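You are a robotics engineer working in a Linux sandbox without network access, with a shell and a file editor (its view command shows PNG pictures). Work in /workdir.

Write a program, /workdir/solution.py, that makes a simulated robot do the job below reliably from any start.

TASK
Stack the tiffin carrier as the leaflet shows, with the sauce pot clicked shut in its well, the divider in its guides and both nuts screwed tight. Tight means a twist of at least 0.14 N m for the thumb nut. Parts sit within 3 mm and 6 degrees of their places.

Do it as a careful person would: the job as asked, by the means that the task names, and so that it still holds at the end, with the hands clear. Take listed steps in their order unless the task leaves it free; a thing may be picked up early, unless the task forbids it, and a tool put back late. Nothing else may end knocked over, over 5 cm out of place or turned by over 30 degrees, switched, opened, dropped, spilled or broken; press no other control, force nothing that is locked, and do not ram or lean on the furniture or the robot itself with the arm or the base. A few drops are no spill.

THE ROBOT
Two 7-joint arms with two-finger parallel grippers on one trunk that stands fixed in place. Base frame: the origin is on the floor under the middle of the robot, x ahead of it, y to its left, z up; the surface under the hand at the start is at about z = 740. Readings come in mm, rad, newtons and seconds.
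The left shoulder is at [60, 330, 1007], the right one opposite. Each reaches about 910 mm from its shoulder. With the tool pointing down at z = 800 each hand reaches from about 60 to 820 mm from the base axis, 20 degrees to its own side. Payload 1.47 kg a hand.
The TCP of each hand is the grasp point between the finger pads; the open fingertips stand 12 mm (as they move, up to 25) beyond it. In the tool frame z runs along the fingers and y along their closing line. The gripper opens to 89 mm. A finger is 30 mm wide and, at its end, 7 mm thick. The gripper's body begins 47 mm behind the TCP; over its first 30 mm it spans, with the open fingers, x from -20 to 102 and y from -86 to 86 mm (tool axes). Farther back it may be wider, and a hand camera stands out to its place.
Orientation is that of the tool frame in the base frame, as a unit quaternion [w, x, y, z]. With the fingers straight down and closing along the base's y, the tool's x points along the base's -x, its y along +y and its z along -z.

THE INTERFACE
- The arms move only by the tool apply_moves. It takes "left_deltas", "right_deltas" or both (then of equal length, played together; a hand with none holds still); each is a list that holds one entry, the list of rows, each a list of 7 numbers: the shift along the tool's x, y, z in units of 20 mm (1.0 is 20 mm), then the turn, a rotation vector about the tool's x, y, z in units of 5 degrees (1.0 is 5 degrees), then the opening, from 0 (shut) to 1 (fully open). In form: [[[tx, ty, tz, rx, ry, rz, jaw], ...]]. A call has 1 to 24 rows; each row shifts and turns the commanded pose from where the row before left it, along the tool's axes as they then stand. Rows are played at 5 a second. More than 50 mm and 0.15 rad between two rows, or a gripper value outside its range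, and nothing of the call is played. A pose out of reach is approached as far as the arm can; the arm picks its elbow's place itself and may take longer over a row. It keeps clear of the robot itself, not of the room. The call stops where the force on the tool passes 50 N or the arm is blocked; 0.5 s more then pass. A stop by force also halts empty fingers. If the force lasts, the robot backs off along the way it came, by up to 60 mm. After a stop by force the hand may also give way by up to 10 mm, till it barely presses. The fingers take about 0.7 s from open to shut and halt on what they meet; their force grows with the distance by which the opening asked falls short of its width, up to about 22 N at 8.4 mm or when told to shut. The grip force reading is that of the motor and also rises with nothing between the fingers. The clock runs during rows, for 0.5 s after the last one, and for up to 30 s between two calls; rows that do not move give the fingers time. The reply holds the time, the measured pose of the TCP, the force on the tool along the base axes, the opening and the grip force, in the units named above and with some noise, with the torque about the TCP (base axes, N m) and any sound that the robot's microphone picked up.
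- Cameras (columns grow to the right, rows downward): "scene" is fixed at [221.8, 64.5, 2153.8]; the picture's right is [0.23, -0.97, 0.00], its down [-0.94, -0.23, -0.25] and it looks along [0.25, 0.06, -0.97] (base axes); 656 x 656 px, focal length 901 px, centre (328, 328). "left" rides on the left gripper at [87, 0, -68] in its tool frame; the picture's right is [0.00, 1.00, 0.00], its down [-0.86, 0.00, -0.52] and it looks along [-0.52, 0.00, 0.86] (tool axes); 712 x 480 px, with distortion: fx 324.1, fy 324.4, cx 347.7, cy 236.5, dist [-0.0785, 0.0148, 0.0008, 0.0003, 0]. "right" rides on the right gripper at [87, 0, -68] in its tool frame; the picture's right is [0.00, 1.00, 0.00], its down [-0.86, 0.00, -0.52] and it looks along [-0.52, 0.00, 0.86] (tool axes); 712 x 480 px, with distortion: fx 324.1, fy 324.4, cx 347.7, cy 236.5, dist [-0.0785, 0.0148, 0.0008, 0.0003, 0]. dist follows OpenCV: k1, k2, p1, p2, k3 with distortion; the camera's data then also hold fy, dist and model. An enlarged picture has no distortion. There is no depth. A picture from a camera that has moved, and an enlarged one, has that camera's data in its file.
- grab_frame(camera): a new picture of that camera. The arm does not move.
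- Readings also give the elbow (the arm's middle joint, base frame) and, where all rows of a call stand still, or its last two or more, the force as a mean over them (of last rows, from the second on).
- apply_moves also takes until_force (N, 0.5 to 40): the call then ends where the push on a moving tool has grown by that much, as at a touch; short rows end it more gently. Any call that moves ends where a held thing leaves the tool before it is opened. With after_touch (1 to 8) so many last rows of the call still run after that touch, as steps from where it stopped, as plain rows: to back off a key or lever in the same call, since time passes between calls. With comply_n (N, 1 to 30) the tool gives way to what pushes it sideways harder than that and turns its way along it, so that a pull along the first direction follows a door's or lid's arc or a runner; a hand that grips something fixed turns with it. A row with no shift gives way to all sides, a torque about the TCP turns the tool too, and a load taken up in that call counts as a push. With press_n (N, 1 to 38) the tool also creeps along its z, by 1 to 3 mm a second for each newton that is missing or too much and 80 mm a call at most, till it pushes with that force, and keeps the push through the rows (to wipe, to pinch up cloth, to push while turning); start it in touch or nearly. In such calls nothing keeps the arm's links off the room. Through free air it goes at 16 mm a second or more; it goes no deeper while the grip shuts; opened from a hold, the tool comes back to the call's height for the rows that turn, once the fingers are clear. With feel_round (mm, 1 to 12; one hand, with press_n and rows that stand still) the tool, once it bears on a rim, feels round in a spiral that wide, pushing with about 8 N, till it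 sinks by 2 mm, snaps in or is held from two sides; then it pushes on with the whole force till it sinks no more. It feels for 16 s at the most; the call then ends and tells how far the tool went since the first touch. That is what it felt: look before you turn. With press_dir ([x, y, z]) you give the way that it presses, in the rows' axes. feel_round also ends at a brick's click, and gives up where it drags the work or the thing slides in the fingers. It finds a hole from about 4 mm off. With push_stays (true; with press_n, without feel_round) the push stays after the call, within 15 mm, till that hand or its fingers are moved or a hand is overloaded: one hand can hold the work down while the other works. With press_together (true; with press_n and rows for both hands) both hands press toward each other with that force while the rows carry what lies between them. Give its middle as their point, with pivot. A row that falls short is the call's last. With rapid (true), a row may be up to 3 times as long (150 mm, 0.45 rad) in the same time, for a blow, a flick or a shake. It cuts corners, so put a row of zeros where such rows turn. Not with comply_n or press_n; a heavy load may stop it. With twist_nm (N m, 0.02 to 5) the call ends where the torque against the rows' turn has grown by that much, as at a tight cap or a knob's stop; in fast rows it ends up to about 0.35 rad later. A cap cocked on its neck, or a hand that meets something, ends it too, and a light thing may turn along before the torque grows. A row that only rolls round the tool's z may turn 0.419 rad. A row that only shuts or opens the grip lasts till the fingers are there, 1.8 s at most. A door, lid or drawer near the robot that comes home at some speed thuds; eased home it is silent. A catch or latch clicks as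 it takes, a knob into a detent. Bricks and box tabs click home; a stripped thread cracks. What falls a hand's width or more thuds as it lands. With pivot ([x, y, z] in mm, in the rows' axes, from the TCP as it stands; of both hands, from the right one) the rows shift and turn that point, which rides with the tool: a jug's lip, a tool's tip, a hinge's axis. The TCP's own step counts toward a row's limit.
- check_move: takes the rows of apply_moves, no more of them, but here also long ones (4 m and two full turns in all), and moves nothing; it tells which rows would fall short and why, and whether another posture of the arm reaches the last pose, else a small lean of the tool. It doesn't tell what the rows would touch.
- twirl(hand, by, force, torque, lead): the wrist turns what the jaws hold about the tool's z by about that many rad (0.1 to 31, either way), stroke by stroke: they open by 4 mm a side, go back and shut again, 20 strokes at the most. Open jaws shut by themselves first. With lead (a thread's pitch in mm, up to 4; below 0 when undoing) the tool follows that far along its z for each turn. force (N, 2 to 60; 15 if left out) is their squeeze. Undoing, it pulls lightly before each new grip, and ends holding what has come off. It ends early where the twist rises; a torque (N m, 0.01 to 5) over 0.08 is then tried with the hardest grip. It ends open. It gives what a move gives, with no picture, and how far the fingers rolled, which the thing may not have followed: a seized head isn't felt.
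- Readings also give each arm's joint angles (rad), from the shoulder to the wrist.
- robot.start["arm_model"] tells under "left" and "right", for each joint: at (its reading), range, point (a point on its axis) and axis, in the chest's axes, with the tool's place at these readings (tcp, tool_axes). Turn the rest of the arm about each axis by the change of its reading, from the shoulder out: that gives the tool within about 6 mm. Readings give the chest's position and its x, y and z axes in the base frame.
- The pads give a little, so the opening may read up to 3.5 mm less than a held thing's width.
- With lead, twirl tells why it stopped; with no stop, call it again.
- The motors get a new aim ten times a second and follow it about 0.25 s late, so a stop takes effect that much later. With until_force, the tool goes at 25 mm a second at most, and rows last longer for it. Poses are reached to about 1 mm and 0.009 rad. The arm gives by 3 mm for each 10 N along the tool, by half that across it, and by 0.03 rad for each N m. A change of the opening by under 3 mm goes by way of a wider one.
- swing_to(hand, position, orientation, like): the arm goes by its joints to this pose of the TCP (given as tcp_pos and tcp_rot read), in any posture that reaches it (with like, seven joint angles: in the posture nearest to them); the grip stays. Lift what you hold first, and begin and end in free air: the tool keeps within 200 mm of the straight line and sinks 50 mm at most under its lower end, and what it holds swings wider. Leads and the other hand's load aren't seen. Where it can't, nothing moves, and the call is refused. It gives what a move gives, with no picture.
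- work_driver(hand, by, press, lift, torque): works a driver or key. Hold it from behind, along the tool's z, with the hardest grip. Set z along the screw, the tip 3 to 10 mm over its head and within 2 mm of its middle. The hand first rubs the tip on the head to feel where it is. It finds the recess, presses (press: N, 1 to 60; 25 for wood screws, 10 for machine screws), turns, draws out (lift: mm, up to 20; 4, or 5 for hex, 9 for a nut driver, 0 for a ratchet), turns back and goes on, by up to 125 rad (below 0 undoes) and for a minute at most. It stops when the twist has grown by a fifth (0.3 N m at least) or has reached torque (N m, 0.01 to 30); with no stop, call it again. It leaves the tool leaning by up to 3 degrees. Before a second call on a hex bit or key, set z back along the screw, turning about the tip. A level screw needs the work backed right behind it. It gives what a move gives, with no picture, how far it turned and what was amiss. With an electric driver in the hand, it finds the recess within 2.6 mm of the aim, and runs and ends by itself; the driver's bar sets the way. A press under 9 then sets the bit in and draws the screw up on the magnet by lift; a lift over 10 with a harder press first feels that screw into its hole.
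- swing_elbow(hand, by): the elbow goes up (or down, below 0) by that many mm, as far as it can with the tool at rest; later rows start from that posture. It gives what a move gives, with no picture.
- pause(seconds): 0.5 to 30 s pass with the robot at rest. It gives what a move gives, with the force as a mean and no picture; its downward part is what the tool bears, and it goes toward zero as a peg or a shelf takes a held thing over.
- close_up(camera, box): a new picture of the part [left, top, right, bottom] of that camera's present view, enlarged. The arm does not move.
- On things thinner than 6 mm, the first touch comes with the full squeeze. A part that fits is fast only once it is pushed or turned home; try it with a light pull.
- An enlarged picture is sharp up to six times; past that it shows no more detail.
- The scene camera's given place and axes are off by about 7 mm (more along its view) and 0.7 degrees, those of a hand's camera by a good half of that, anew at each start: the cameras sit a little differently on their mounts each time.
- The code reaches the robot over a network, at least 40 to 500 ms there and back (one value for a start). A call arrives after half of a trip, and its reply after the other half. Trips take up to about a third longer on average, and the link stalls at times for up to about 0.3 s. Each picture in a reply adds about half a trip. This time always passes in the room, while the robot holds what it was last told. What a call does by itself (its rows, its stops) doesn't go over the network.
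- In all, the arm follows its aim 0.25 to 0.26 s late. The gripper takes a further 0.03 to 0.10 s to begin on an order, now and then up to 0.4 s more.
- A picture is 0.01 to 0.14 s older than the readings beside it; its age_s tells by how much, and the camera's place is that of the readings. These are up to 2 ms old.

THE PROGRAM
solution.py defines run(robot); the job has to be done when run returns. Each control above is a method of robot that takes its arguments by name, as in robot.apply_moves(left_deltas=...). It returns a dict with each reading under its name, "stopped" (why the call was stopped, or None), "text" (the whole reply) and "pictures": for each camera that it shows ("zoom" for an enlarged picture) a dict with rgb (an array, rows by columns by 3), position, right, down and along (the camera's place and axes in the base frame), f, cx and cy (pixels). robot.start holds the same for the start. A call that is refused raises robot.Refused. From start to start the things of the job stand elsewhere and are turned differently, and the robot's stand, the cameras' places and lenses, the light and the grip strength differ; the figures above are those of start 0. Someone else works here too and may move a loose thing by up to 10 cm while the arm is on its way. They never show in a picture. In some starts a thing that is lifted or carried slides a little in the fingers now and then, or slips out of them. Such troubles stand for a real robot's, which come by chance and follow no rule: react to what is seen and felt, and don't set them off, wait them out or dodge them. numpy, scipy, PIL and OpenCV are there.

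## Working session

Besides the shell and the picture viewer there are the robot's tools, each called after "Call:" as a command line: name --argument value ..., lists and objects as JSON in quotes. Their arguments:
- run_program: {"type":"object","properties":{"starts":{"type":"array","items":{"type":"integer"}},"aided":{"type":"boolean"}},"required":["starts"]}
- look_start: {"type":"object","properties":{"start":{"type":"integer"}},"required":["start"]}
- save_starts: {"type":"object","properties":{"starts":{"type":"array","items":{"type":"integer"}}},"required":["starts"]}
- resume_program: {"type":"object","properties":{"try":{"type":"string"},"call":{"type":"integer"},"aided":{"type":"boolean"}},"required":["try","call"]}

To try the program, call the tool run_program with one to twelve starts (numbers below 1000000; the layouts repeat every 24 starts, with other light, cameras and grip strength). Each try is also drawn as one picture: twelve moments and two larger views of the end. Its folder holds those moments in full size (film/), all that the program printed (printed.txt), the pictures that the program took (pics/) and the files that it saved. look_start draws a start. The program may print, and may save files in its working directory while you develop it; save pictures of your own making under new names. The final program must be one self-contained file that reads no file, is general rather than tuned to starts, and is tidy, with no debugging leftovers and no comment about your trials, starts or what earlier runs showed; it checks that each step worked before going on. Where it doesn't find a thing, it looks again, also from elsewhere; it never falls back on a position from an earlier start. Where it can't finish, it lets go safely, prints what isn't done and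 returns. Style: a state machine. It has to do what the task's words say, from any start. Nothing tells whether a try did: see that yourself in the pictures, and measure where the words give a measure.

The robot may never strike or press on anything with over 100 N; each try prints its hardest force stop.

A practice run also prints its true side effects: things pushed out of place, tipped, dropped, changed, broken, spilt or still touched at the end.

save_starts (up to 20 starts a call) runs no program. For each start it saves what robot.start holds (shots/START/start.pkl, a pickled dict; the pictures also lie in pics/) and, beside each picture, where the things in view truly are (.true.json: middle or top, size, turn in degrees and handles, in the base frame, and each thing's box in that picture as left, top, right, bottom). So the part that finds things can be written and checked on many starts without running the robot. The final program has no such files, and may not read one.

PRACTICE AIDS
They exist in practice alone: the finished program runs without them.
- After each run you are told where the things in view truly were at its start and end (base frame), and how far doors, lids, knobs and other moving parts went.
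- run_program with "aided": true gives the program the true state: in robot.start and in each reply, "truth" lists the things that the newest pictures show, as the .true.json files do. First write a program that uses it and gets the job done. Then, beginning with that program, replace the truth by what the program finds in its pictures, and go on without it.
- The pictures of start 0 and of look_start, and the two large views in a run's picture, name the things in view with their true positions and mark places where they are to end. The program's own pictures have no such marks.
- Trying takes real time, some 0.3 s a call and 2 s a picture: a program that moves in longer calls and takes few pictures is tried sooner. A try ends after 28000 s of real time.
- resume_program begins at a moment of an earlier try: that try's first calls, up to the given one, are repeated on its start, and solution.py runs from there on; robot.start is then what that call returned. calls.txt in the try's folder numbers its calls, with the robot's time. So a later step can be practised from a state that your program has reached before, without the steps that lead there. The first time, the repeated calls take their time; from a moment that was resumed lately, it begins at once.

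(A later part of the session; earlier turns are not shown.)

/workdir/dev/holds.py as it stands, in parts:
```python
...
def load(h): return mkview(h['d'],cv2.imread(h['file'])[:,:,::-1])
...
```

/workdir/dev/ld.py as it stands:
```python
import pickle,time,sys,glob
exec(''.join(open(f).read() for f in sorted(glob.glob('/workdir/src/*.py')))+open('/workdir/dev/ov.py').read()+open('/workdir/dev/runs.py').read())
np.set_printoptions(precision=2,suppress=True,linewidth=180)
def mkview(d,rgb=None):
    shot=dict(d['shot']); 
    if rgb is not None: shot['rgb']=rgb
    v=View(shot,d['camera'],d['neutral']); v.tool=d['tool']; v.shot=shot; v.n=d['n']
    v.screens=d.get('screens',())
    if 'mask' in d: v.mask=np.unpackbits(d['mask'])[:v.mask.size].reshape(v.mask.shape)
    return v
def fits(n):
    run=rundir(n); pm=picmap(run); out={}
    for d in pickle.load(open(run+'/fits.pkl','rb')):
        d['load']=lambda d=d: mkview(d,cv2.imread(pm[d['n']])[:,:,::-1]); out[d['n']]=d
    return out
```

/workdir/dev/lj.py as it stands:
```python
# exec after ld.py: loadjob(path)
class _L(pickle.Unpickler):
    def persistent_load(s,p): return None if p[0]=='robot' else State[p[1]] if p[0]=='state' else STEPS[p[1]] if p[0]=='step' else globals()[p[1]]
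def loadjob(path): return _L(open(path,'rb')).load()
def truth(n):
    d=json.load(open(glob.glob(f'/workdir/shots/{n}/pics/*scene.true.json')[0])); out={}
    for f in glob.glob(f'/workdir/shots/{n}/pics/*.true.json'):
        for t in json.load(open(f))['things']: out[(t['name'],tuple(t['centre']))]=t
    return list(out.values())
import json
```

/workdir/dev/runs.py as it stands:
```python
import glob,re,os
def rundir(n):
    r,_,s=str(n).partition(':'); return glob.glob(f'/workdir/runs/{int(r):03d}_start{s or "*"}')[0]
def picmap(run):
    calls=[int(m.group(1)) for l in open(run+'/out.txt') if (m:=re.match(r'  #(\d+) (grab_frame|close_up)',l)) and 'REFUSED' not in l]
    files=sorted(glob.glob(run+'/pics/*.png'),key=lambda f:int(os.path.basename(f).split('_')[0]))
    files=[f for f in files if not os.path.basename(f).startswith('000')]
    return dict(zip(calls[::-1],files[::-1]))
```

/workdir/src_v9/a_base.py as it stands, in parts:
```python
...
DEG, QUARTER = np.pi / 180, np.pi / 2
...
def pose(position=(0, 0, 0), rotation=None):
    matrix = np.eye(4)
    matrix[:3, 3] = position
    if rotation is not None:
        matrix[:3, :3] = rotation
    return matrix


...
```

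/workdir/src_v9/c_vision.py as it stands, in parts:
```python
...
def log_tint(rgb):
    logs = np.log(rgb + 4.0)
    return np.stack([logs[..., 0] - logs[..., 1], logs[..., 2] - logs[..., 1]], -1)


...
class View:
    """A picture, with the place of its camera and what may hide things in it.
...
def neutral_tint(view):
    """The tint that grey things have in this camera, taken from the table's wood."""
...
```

```bash
cd /workdir && cp -r shots shots_old && cat > dev/lid2.py <<'E'
exec(open('/workdir/dev/ld.py').read()+open('/workdir/dev/lj.py').read())
root=sys.argv[1]
tiles=[]
for s in sorted(map(int,os.listdir(root))) if 'os' in globals() else sorted(map(int,__import__('os').listdir(root))):
    for cam in ('left','right'):
        f=f'{root}/{s}/pics/000_{cam}'
        things=json.load(open(f+'.true.json'))['things']
        lid=[t for t in things if t['name'].endswith('lid')]
        if not lid: continue
        shot=json.load(open(f+'.json')); shot['rgb']=cv2.imread(f+'.png')[:,:,::-1]
        camp=pose(shot['position'],np.column_stack([shot[k] for k in('right','down','along')]))
        v=View(shot,camp); v.neutral=neutral_tint(v)
        l,t,r,b=map(int,lid[0]['box'])
        crop=v.rgb[max(t,0):b,max(l,0):r]
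        if min(crop.shape[:2])<50: continue
        h,w=crop.shape[:2]; c=crop[h//4:3*h//4,w//4:3*w//4]
        dark=c.mean(2)<0.45*np.percentile(c.mean(2),90); dark=ndimage.binary_erosion(dark,iterations=3)
        if dark.sum()<30: continue
        tint=np.median(log_tint(c[dark]),0)-v.neutral
        print(s,cam,np.median(c[dark],0).round(),'hue',round(np.arctan2(tint[1],tint[0])/DEG),'sat',round(np.hypot(*tint),2))
        tiles.append(cv2.resize(crop,(120,120)))
while len(tiles)%12: tiles.append(np.zeros((120,120,3)))
cv2.imwrite('/workdir/dev/o.png',np.vstack([np.hstack(tiles[i:i+12]) for i in range(0,len(tiles),12)])[:,:,::-1])
E
python3 dev/lid2.py shots_old
```

```text
0 left [29. 30. 32.] hue 126 sat 0.18
0 right [40. 44. 51.] hue 127 sat 0.29
1 right [44. 51. 62.] hue 127 sat 0.28
2 left [45. 42. 38.] hue 128 sat 0.06
2 right [50. 59. 69.] hue 125 sat 0.3
3 right [36. 37. 41.] hue 125 sat 0.3
4 right [42. 46. 53.] hue 129 sat 0.31
5 left [42. 40. 41.] hue 125 sat 0.13
6 left [39. 37. 38.] hue 122 sat 0.13
6 right [33. 35. 39.] hue 127 sat 0.27
7 left [45. 48. 55.] hue 127 sat 0.18
7 right [42. 48. 61.] hue 127 sat 0.31
8 left [46. 47. 50.] hue 129 sat 0.23
9 left [38. 38. 40.] hue 124 sat 0.16
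10 left [36. 38. 43.] hue 124 sat 0.26
10 right [34. 37. 42.] hue 129 sat 0.3
11 left [37. 39. 42.] hue 123 sat 0.18
11 right [35. 40. 49.] hue 128 sat 0.32
12 right [28. 33. 42.] hue 129 sat 0.31
13 left [43. 42. 42.] hue 125 sat 0.16
14 left [56. 59. 59.] hue 127 sat 0.17
14 right [44. 51. 60.] hue 128 sat 0.3
15 right [37. 42. 51.] hue 129 sat 0.32
16 left [40. 43. 51.] hue 124 sat 0.25
16 right [36. 41. 52.] hue 126 sat 0.29
18 left [45. 49. 56.] hue 129 sat 0.24
18 right [35. 39. 46.] hue 127 sat 0.31
19 right [31. 36. 41.] hue 128 sat 0.32
20 right [43. 49. 57.] hue 126 sat 0.3
21 left [39. 37. 37.] hue 126 sat 0.12
22 left [31. 31. 27.] hue 132 sat 0.09
22 right [41. 46. 53.] hue 127 sat 0.32[ WARN:0@1.060] global loadsave.cpp:1063 imwrite_ Unsupported depth image for selected encoder is fallbacked to CV_8U.
```

View /workdir/dev/o.png

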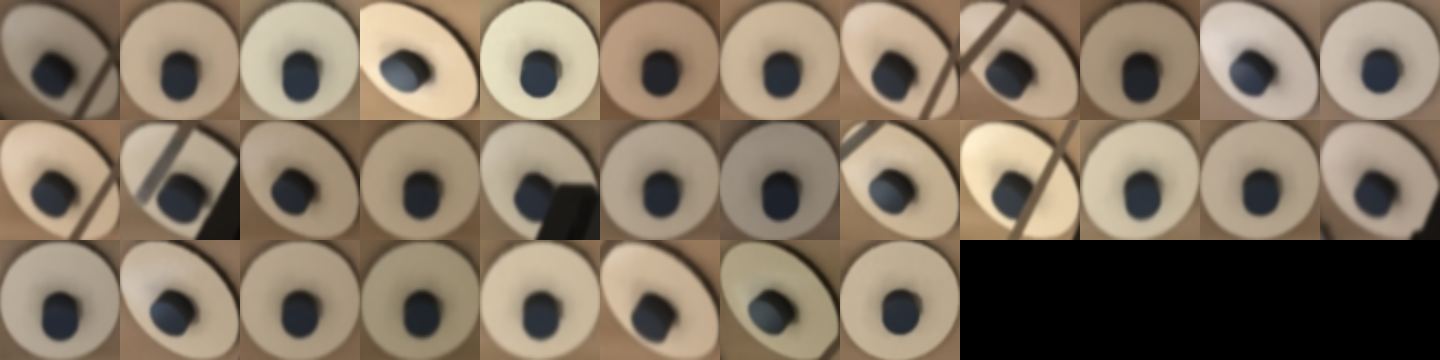

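Call:
save_starts --starts '[0,1,2,3,4,5,6,7,8,9,10,11,12,13,14,15,16,17,18,19]'

```text
shots/0: start.pkl, pics/000_scene.true.json, pics/000_right.true.json, pics/000_left.true.json
shots/1: start.pkl, pics/000_scene.true.json, pics/000_right.true.json, pics/000_left.true.json
shots/2: start.pkl, pics/000_scene.true.json, pics/000_right.true.json, pics/000_left.true.json
shots/3: start.pkl, pics/000_scene.true.json, pics/000_right.true.json, pics/000_left.true.json
shots/4: start.pkl, pics/000_scene.true.json, pics/000_right.true.json, pics/000_left.true.json
shots/5: start.pkl, pics/000_scene.true.json, pics/000_right.true.json, pics/000_left.true.json
shots/6: start.pkl, pics/000_scene.true.json, pics/000_right.true.json, pics/000_left.true.json
shots/7: start.pkl, pics/000_scene.true.json, pics/000_right.true.json, pics/000_left.true.json
shots/8: start.pkl, pics/000_scene.true.json, pics/000_right.true.json, pics/000_left.true.json
shots/9: start.pkl, pics/000_scene.true.json, pics/000_right.true.json, pics/000_left.true.json
shots/10: start.pkl, pics/000_scene.true.json, pics/000_right.true.json, pics/000_left.true.json
shots/11: start.pkl, pics/000_scene.true.json, pics/000_right.true.json, pics/000_left.true.json
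shots/12: start.pkl, pics/000_scene.true.json, pics/000_right.true.json, pics/000_left.true.json
shots/13: start.pkl, pics/000_scene.true.json, pics/000_right.true.json, pics/000_left.true.json
shots/14: start.pkl, pics/000_scene.true.json, pics/000_right.true.json, pics/000_left.true.json
shots/15: start.pkl, pics/000_scene.true.json, pics/000_right.true.json, pics/000_left.true.json
shots/16: start.pkl, pics/000_scene.true.json, pics/000_right.true.json, pics/000_left.true.json
shots/17: start.pkl, pics/000_scene.true.json, pics/000_right.true.json, pics/000_left.true.json
shots/18: start.pkl, pics/000_scene.true.json, pics/000_right.true.json, pics/000_left.true.json
shots/19: start.pkl, pics/000_scene.true.json, pics/000_right.true.json, pics/000_left.true.json
```

```bash
cd /workdir && python3 dev/lid2.py shots 2>/dev/null | tr '\n' ';' ; python3 - <<'E'
import cv2,numpy as np,json
rows=[]
for root in ('shots_old','shots'):
    rows.append(np.hstack([cv2.imread(f'/workdir/{root}/3/pics/000_{c}.png') for c in ('left','right')]))
cv2.imwrite('/workdir/dev/o2.png',np.vstack(rows))
print()
for s in range(20):
    d=[]
    for c in ('left','right','scene'):
        a,b=(cv2.imread(f'/workdir/{r}/{s}/pics/000_{c}.png').astype(int) for r in ('shots_old','shots'))
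        ja,jb=(open(f'/workdir/{r}/{s}/pics/000_{c}.true.json').read() for r in ('shots_old','shots'))
        d.append((round(np.abs(a-b).mean(),2),int((np.abs(a-b).max(2)>8).sum()),ja==jb))
    print(s,d)
E
```

```text
0 left [32. 36. 33.] hue 176 sat 0.2;0 right [46. 56. 54.] hue 167 sat 0.29;1 right [50. 66. 66.] hue 167 sat 0.28;2 left [46. 46. 38.] hue -161 sat 0.1;2 right [57. 75. 73.] hue 166 sat 0.29;3 right [41. 47. 44.] hue 168 sat 0.3;4 right [48. 59. 57.] hue 168 sat 0.31;5 left [44. 47. 42.] hue 178 sat 0.17;6 left [41. 44. 39.] hue -179 sat 0.16;6 right [38. 45. 41.] hue 168 sat 0.27;7 left [44. 50. 51.] hue 172 sat 0.17;7 right [48. 62. 64.] hue 166 sat 0.3;8 left [51. 57. 53.] hue 169 sat 0.24;9 left [40. 45. 42.] hue 178 sat 0.18;10 left [41. 48. 45.] hue 165 sat 0.25;10 right [39. 48. 45.] hue 169 sat 0.31;11 left [40. 47. 44.] hue 173 sat 0.19;11 right [40. 51. 52.] hue 166 sat 0.31;12 right [33. 44. 44.] hue 168 sat 0.31;13 left [41. 43. 37.] hue -178 sat 0.13;14 left [61. 70. 61.] hue 174 sat 0.2;14 right [50. 65. 63.] hue 167 sat 0.3;15 right [42. 54. 54.] hue 168 sat 0.32;16 left [45. 54. 55.] hue 166 sat 0.25;16 right [42. 54. 55.] hue 167 sat 0.28;18 left [48. 55. 53.] hue 166 sat 0.22;18 right [40. 51. 49.] hue 167 sat 0.31;19 right [36. 47. 44.] hue 168 sat 0.31;20 right [43. 49. 57.] hue 126 sat 0.3;21 left [39. 37. 37.] hue 126 sat 0.12;22 left [31. 31. 27.] hue 132 sat 0.09;22 right [41. 46. 53.] hue 127 sat 0.32;
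0 [(np.float64(0.07), 269, True), (np.float64(0.05), 294, True), (np.float64(0.02), 348, True)]
1 [(np.float64(0.08), 298, True), (np.float64(0.06), 318, True), (np.float64(0.02), 322, True)]
2 [(np.float64(0.08), 524, True), (np.float64(0.22), 979, True), (np.float64(0.02), 125, True)]
3 [(np.float64(0.08), 272, True), (np.float64(0.08), 458, True), (np.float64(0.08), 1440, True)]
4 [(np.float64(0.07), 274, True), (np.float64(0.06), 436, True), (np.float64(0.02), 372, True)]
5 [(np.float64(0.09), 429, True), (np.float64(0.01), 200, True), (np.float64(0.02), 396, True)]
6 [(np.float64(0.09), 417, True), (np.float64(0.04), 271, True), (np.float64(0.03), 359, True)]
7 [(np.float64(0.11), 392, True), (np.float64(0.06), 391, True), (np.float64(0.01), 311, True)]
8 [(np.float64(0.08), 406, True), (np.float64(0.1), 383, True), (np.float64(0.02), 253, True)]
9 [(np.float64(0.1), 373, True), (np.float64(0.01), 159, True), (np.float64(0.02), 339, True)]
10 [(np.float64(0.07), 358, True), (np.float64(0.07), 360, True), (np.float64(0.02), 424, True)]
11 [(np.float64(0.07), 322, True), (np.float64(0.04), 316, True), (np.float64(0.02), 533, True)]
12 [(np.float64(0.08), 136, True), (np.float64(0.06), 264, True), (np.float64(0.03), 521, True)]
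13 [(np.float64(0.08), 340, True), (np.float64(0.01), 225, True), (np.float64(0.03), 698, True)]
14 [(np.float64(0.08), 360, True), (np.float64(0.05), 288, True), (np.float64(0.03), 509, True)]
15 [(np.float64(0.06), 227, True), (np.float64(0.08), 499, True), (np.float64(0.04), 424, True)]
16 [(np.float64(0.04), 199, True), (np.float64(0.05), 351, True), (np.float64(0.02), 406, True)]
17 [(np.float64(0.03), 46, True), (np.float64(0.08), 312, True), (np.float64(0.04), 598, True)]
18 [(np.float64(0.12), 467, True), (np.float64(0.05), 347, True), (np.float64(0.06), 448, True)]
19 [(np.float64(0.02), 307, True), (np.float64(0.07), 392, True), (np.float64(0.03), 695, True)]
```

View /workdir/dev/o2.png

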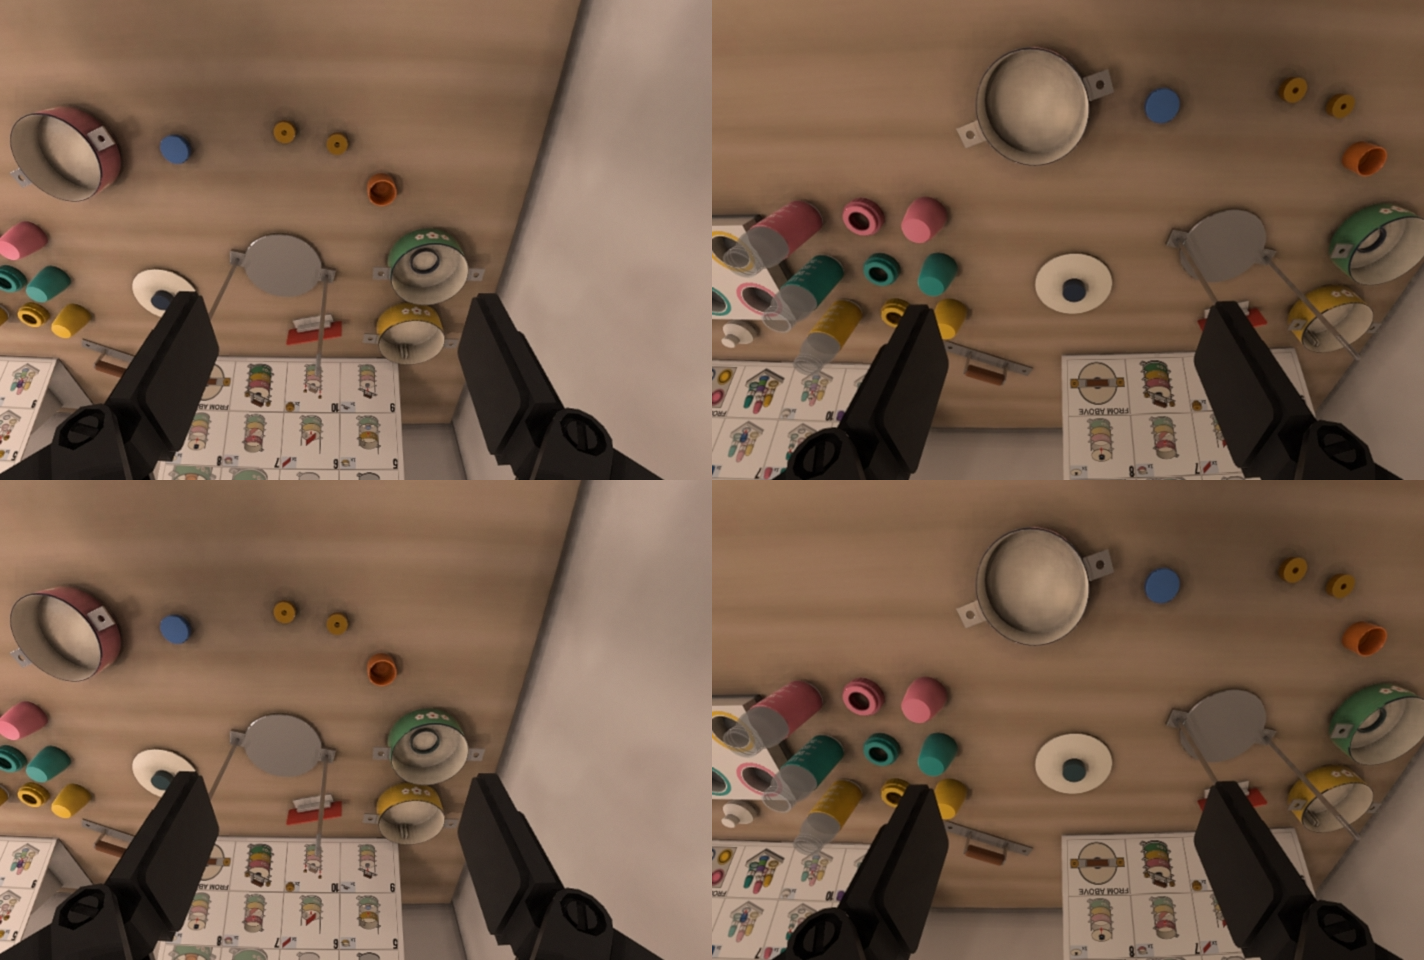

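```bash
cd /workdir && python3 - <<'E'
import cv2,numpy as np,json
rows=[]
for s in (3,2):
    r=[]
    for c in ('left','right'):
        a,b=(cv2.imread(f'/workdir/{q}/{s}/pics/000_{c}.png').astype(int) for q in ('shots_old','shots'))
        d=np.abs(a-b).max(2); o=(b*0.7).astype(np.uint8); o[d>3]=(255,0,255); r.append(o)
    rows.append(np.hstack(r))
cv2.imwrite('/workdir/dev/o2.png',np.vstack(rows))
E
grep -n "navy" src/*.py; sed -n 1,250p src/b_parts.py
```

```text
src/b_parts.py:113:    return cylinder(eye, 16.8, 11, 23.7, 'navy') + [arc(56, 6, 'cream', 70)]
src/b_parts.py:241:LID = Kind('lid', 'navy', lid_edges, ((0, 56, 6), (0, 17, 24)), (all_round(33.6, 9),), True)
src/c_vision.py:9:    'green': (-134, 32, 0.2, 9), 'blue': (134, 22, 0.42, 9), 'navy': (128, 28, 0.16, 0.42),

# --------------------------------------------------------------------------------------- parts

POST_X, POST_RADIUS, POST_TOP = 69.0, 3.0, 184.0
PLATE_TOP = 8.0
TIN_HEIGHT, TIN_INSIDE, TIN_OUTSIDE, EAR_TOP = 45.0, 54.0, 56.3, 40.0
TIN_PITCH, TIN_FLOOR = 41.0, 4.0
HOLE_RADIUS = 4.25
BAR_TOP = 3.5
BOSS_RADIUS, THREAD_RUN = 6.5, 6.7


@dataclass
class Edge:
    """Points on a visible edge, its direction, the way off the part, and the part's colour there."""
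    points: np.ndarray
    along: np.ndarray
    outward: np.ndarray
    colour: str


def arc(radius, z, colour, count=40, span=(0.0, 2 * np.pi), x=0.0, hollow=False):
    points = ring(radius, z, count, *span)
    outward = unit(points * [1, 1, 0])
    return Edge(points + X_AXIS * x, np.cross(Z_AXIS, outward), -outward if hollow else outward, colour)


def segment(start, end, outward, colour, count=8):
    start, end = np.array(start, float), np.array(end, float)
    points = start + (np.arange(count)[:, None] + 0.5) / count * (end - start)
    return Edge(points, np.tile(unit(end - start), (count, 1)),
                np.tile(np.array(outward, float), (count, 1)), colour)


def facing(eye, radius, x=0.0):
    """The span of angles of an upright cylinder's side that the eye sees."""
    middle = np.arctan2(eye[1], eye[0] - x)
    half = np.arccos(min(1.0, radius / max(np.hypot(eye[0] - x, eye[1]), 1e-6)))
    return middle - half, middle + half


def flanks(eye, radius, bottom, top, colour, count, x=0.0):
    sides = [np.array([np.cos(a), np.sin(a), 0.0]) for a in facing(eye, radius, x)]
    return [segment(side * radius + [x, 0, bottom], side * radius + [x, 0, top], side, colour, count)
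            for side in sides]


def cylinder(eye, radius, bottom, top, colour):
    first, last = facing(eye, radius)
    edges = [arc(radius, top, colour, 36, (last, first + 2 * np.pi))]
    if last - first > 0.3:
        edges.append(arc(radius, bottom, colour, 24, (first, last)))
    if np.hypot(eye[0], eye[1]) > 0.4 * eye[2] + radius:
        edges += flanks(eye, radius, bottom, top, colour, 4)
    return edges


def from_the_side(eye):
    return eye[2] < 0.6 * np.hypot(eye[0], eye[1])


def lug(side, start, end, half_width, z, holed=True):
    """A flat steel end that reaches along x, with the post's hole in it."""
    edges = [segment([side * end, 1 - half_width, z], [side * end, half_width - 1, z],
                     X_AXIS * side, 'steel')]
    edges += [segment([side * start, y * half_width, z], [side * (end - 1), y * half_width, z],
                      Y_AXIS * y, 'steel') for y in (-1, 1)]
    if holed:
        edges.append(arc(HOLE_RADIUS, z, 'steel', 18, x=side * POST_X, hollow=True))
    return edges


def post_edges(eye, lowest, places=(-POST_X, POST_X)):
    edges = []
    for x in places:
        edges += flanks(eye, POST_RADIUS, lowest, POST_TOP - 3, 'any', 16, x)
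        edges.append(arc(2, POST_TOP, 'any', 16, x=x))
    return edges


def frame_edges(eye):
    edges = [arc(60, 6.7, 'steel', 30, (a + 0.3, a + np.pi - 0.3)) for a in (0, np.pi)]
    for side in (-1, 1):
        edges += lug(side, 62, 81, 13, 6, holed=False)
    return edges + post_edges(eye, 30)


def tin_edges(eye):
    edges = [arc(TIN_INSIDE, TIN_HEIGHT, 'cream', 80)]
    for side in (-1, 1):
        edges += lug(side, 61, 80, 11, EAR_TOP)
    return edges


def pot_edges(eye):
    return cylinder(eye, 18, 0, 25, 'orange') + [arc(16.5, 25, 'any', 36), arc(18, 25, 'any', 16, facing(eye, 24))]


def stopper_edges(eye):
    return cylinder(eye, 18, 6.3, 14.1, 'blue') + [arc(17.5, 14.6, 'any', 14, facing(eye, 24))]


def nut_edges(eye):
    if from_the_side(eye):
        near = np.add(facing(eye, 12.5), (0.3, -0.3))
        return [*(arc(radius, z, 'any', 12, near) for radius, z in ((12.5, 17), (12.5, 7), (BOSS_RADIUS, 0))),
                *flanks(eye, 12.5, 8, 16, 'gold', 8), *flanks(eye, BOSS_RADIUS, 0.5, 4, 'gold', 6)]
    return cylinder(eye, 12.5, 7, 17, 'gold') + [arc(3.35, 17, 'any', 14),
                                                 arc(12.5, 17, 'any', 14, facing(eye, 18))]


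def lid_edges(eye):
    return cylinder(eye, 16.8, 11, 23.7, 'navy') + [arc(56, 6, 'cream', 70)]


def brow(eye, centre, radius, along, half, outward, colour):
    """The outline of a rounded edge that runs `half` mm either way from `centre`."""
    normal = unit(np.cross(along, eye - centre))
    normal *= np.sign(normal @ outward)
    middle = centre + radius * normal
    return segment(middle - half * along, middle + half * along, normal, colour, 12)


def handle_side_edges(eye):
    edges = []
    for side, z in ((-1, 0), (1, BAR_TOP)):
        y = 4 if side * (eye[2] - 35) < 8 else -4
        edges += [segment([-79, 12, z], [79, 12, z], Z_AXIS * side, 'any', 24),
                  segment([side * 35.5, 9, 7], [side * 35.5, 9, 41], X_AXIS * side, 'any', 14),
                  brow(eye, np.array([0, y, 35 + side * 3]), 5, X_AXIS, 26, Z_AXIS * side, 'wood')]
    return edges


def handle_edges(eye):
    if from_the_side(eye):
        return handle_side_edges(eye)
    edges = []
    for side in (-1, 1):
        hidden_to = side * (eye[0] + (side * 35.5 - eye[0]) * (eye[2] - BAR_TOP) / (eye[2] - 41))
        if hidden_to < 78:
            edges += lug(side, max(42, hidden_to), 81, 12, BAR_TOP, holed=hidden_to < 63)
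        z = 38 if side * eye[1] < 9 else 32
        edges.append(brow(eye, np.array([0, side * 4, z]), 5, X_AXIS, 26, Y_AXIS * side, 'wood'))
        if side * eye[0] > 40:
            edges += [segment([side * x, -7, 39], [side * x, 7, 39], -X_AXIS * side, colour, 12)
                      for x, colour in ((32.5, 'steel'), (35.5, 'any'))]
        elif side * eye[0] < -20:
            edges.append(brow(eye, np.array([side * 28.5, 0, 39]), 4, Y_AXIS, 4.5, X_AXIS * side, 'wood'))
    return edges


def divider_edges(eye):
    """The outline of a plate; its lower edge, which stands in a slot, is left out."""
    edges = []
    for side in (-1, 1):
        if side * eye[1] < 1.5:
            edges.append(segment([-47, side * 1.5, 34], [47, side * 1.5, 34], Y_AXIS * side, 'red', 24))
        else:
            edges += [segment([end * 37, side * 1.5, 0], [end * 47, side * 1.5, 0], -Z_AXIS, 'red', 4)
                      for end in (-1, 1)]
        if side * eye[0] < 49:
            edges.append(segment([side * 49, -1, 33.5], [side * 49, 1, 33.5], X_AXIS * side, 'red', 4))
        else:
            edges.append(segment([side * 49, -1, 0.5], [side * 49, 1, 0.5], X_AXIS * side, 'red', 4))
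        for face in (-1, 1):
            end_seen, face_seen = side * eye[0] > 49, face * eye[1] > 1.5
            if end_seen != face_seen:
                edges.append(segment([side * 49, face * 1.5, 3], [side * 49, face * 1.5, 31],
                                     Y_AXIS * face if end_seen else X_AXIS * side, 'red'))
    return edges


@dataclass(frozen=True)
class Grip:
    """How to take a part: its width there, the fingertips' height, and spots as (x, y, heading).

    If the part has `tipped` about its x by some angle, these are given in the axes that it had before.
    """
    width: float
    tips: float
    spots: tuple
    tipped: float = 0.0

    def tools(self, lean=0.0):
        """The tool's poses in the part's frame, the tips leaning out to the camera's side."""
        untip = pose(rotation=turn(-X_AXIS * self.tipped))
        for x, y, heading in self.spots:
            rotation = tool_down(heading, lean, heading)
            ahead = np.clip(25 * np.sin(lean), -9, 9) * np.cos(lean)
            tips = [x + ahead * np.cos(heading), y + ahead * np.sin(heading), self.tips + 15 * abs(np.sin(lean))]
            yield untip @ pose(tips - rotation[:, 2] * tip_reach(self.width), rotation)


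def by_rim(*angles):
    spots = [(54.3 * np.cos(a), 54.3 * np.sin(a), a + side) for a in np.radians([*angles, *np.add(angles, 180)])
             for side in (-QUARTER, QUARTER)]
    return Grip(4.8, 24.0, tuple(spots))


def all_round(width, tips):
    return Grip(width, tips, tuple((0, 0, heading) for heading in np.arange(24) * 15 * DEG))


def across(width, tips, heading=0.0, y=0.0, tipped=0.0):
    return Grip(width, tips, ((0, y, heading), (0, y, heading + np.pi)), tipped)


@dataclass(frozen=True)
class Kind:
    """What is known of a part: its look, its bulk as upright cylinders (x, radius, top), its grips."""
    name: str
    colour: str
    edges: object
    bulk: tuple
    grips: tuple = ()
    round: bool = False

    @property
    def radius(self):
        return max(abs(x) + radius for x, radius, _ in self.bulk)

    @property
    def height(self):
        return max(top for _, _, top in self.bulk)

    @property
    def outline(self):
        """Points round the part, with a little to spare."""
        return np.vstack([ring(radius + 3, z, 12) + X_AXIS * x for x, radius, top in self.bulk for z in (0, top)])


TIN_BULK = ((0, 57, 45), (-POST_X, 15, 40), (POST_X, 15, 40))
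FRAME = Kind('frame', 'steel', frame_edges, ((0, 60, 8), (-POST_X, 16, 6), (POST_X, 16, 6),
                                             (-POST_X, 3, POST_TOP), (POST_X, 3, POST_TOP)))
GREEN_TIN = Kind('green tin', 'green', tin_edges, TIN_BULK, (by_rim(90),))
YELLOW_TIN = Kind('yellow tin', 'gold', tin_edges, TIN_BULK, (by_rim(62, 118),))
PINK_TIN = Kind('pink tin', 'pink', tin_edges, TIN_BULK, (by_rim(90),))
POT = Kind('sauce pot', 'orange', pot_edges, ((0, 18, 25),), (all_round(36, 10),), True)
STOPPER = Kind('stopper', 'blue', stopper_edges, ((0, 18, 15),), (all_round(36, 7.3),), True)
DIVIDER = Kind('divider', 'red', divider_edges, tuple((x, 6, 34) for x in range(-44, 45, 11)), (across(3, 17),))
LID = Kind('lid', 'navy', lid_edges, ((0, 56, 6), (0, 17, 24)), (all_round(33.6, 9),), True)
HANDLE = Kind('handle', 'wood', handle_edges,
              tuple((x, 14, 43 if abs(x) < 30 else 4) for x in range(-69, 70, 23)),
              (across(18, 24), across(71, 18, QUARTER)))
NUT = Kind('nut', 'gold', nut_edges, ((0, 12.5, 17),), (all_round(25, 7),), True)
TINS = (GREEN_TIN, YELLOW_TIN, PINK_TIN)


@dataclass(frozen=True)
class Tipped:
```

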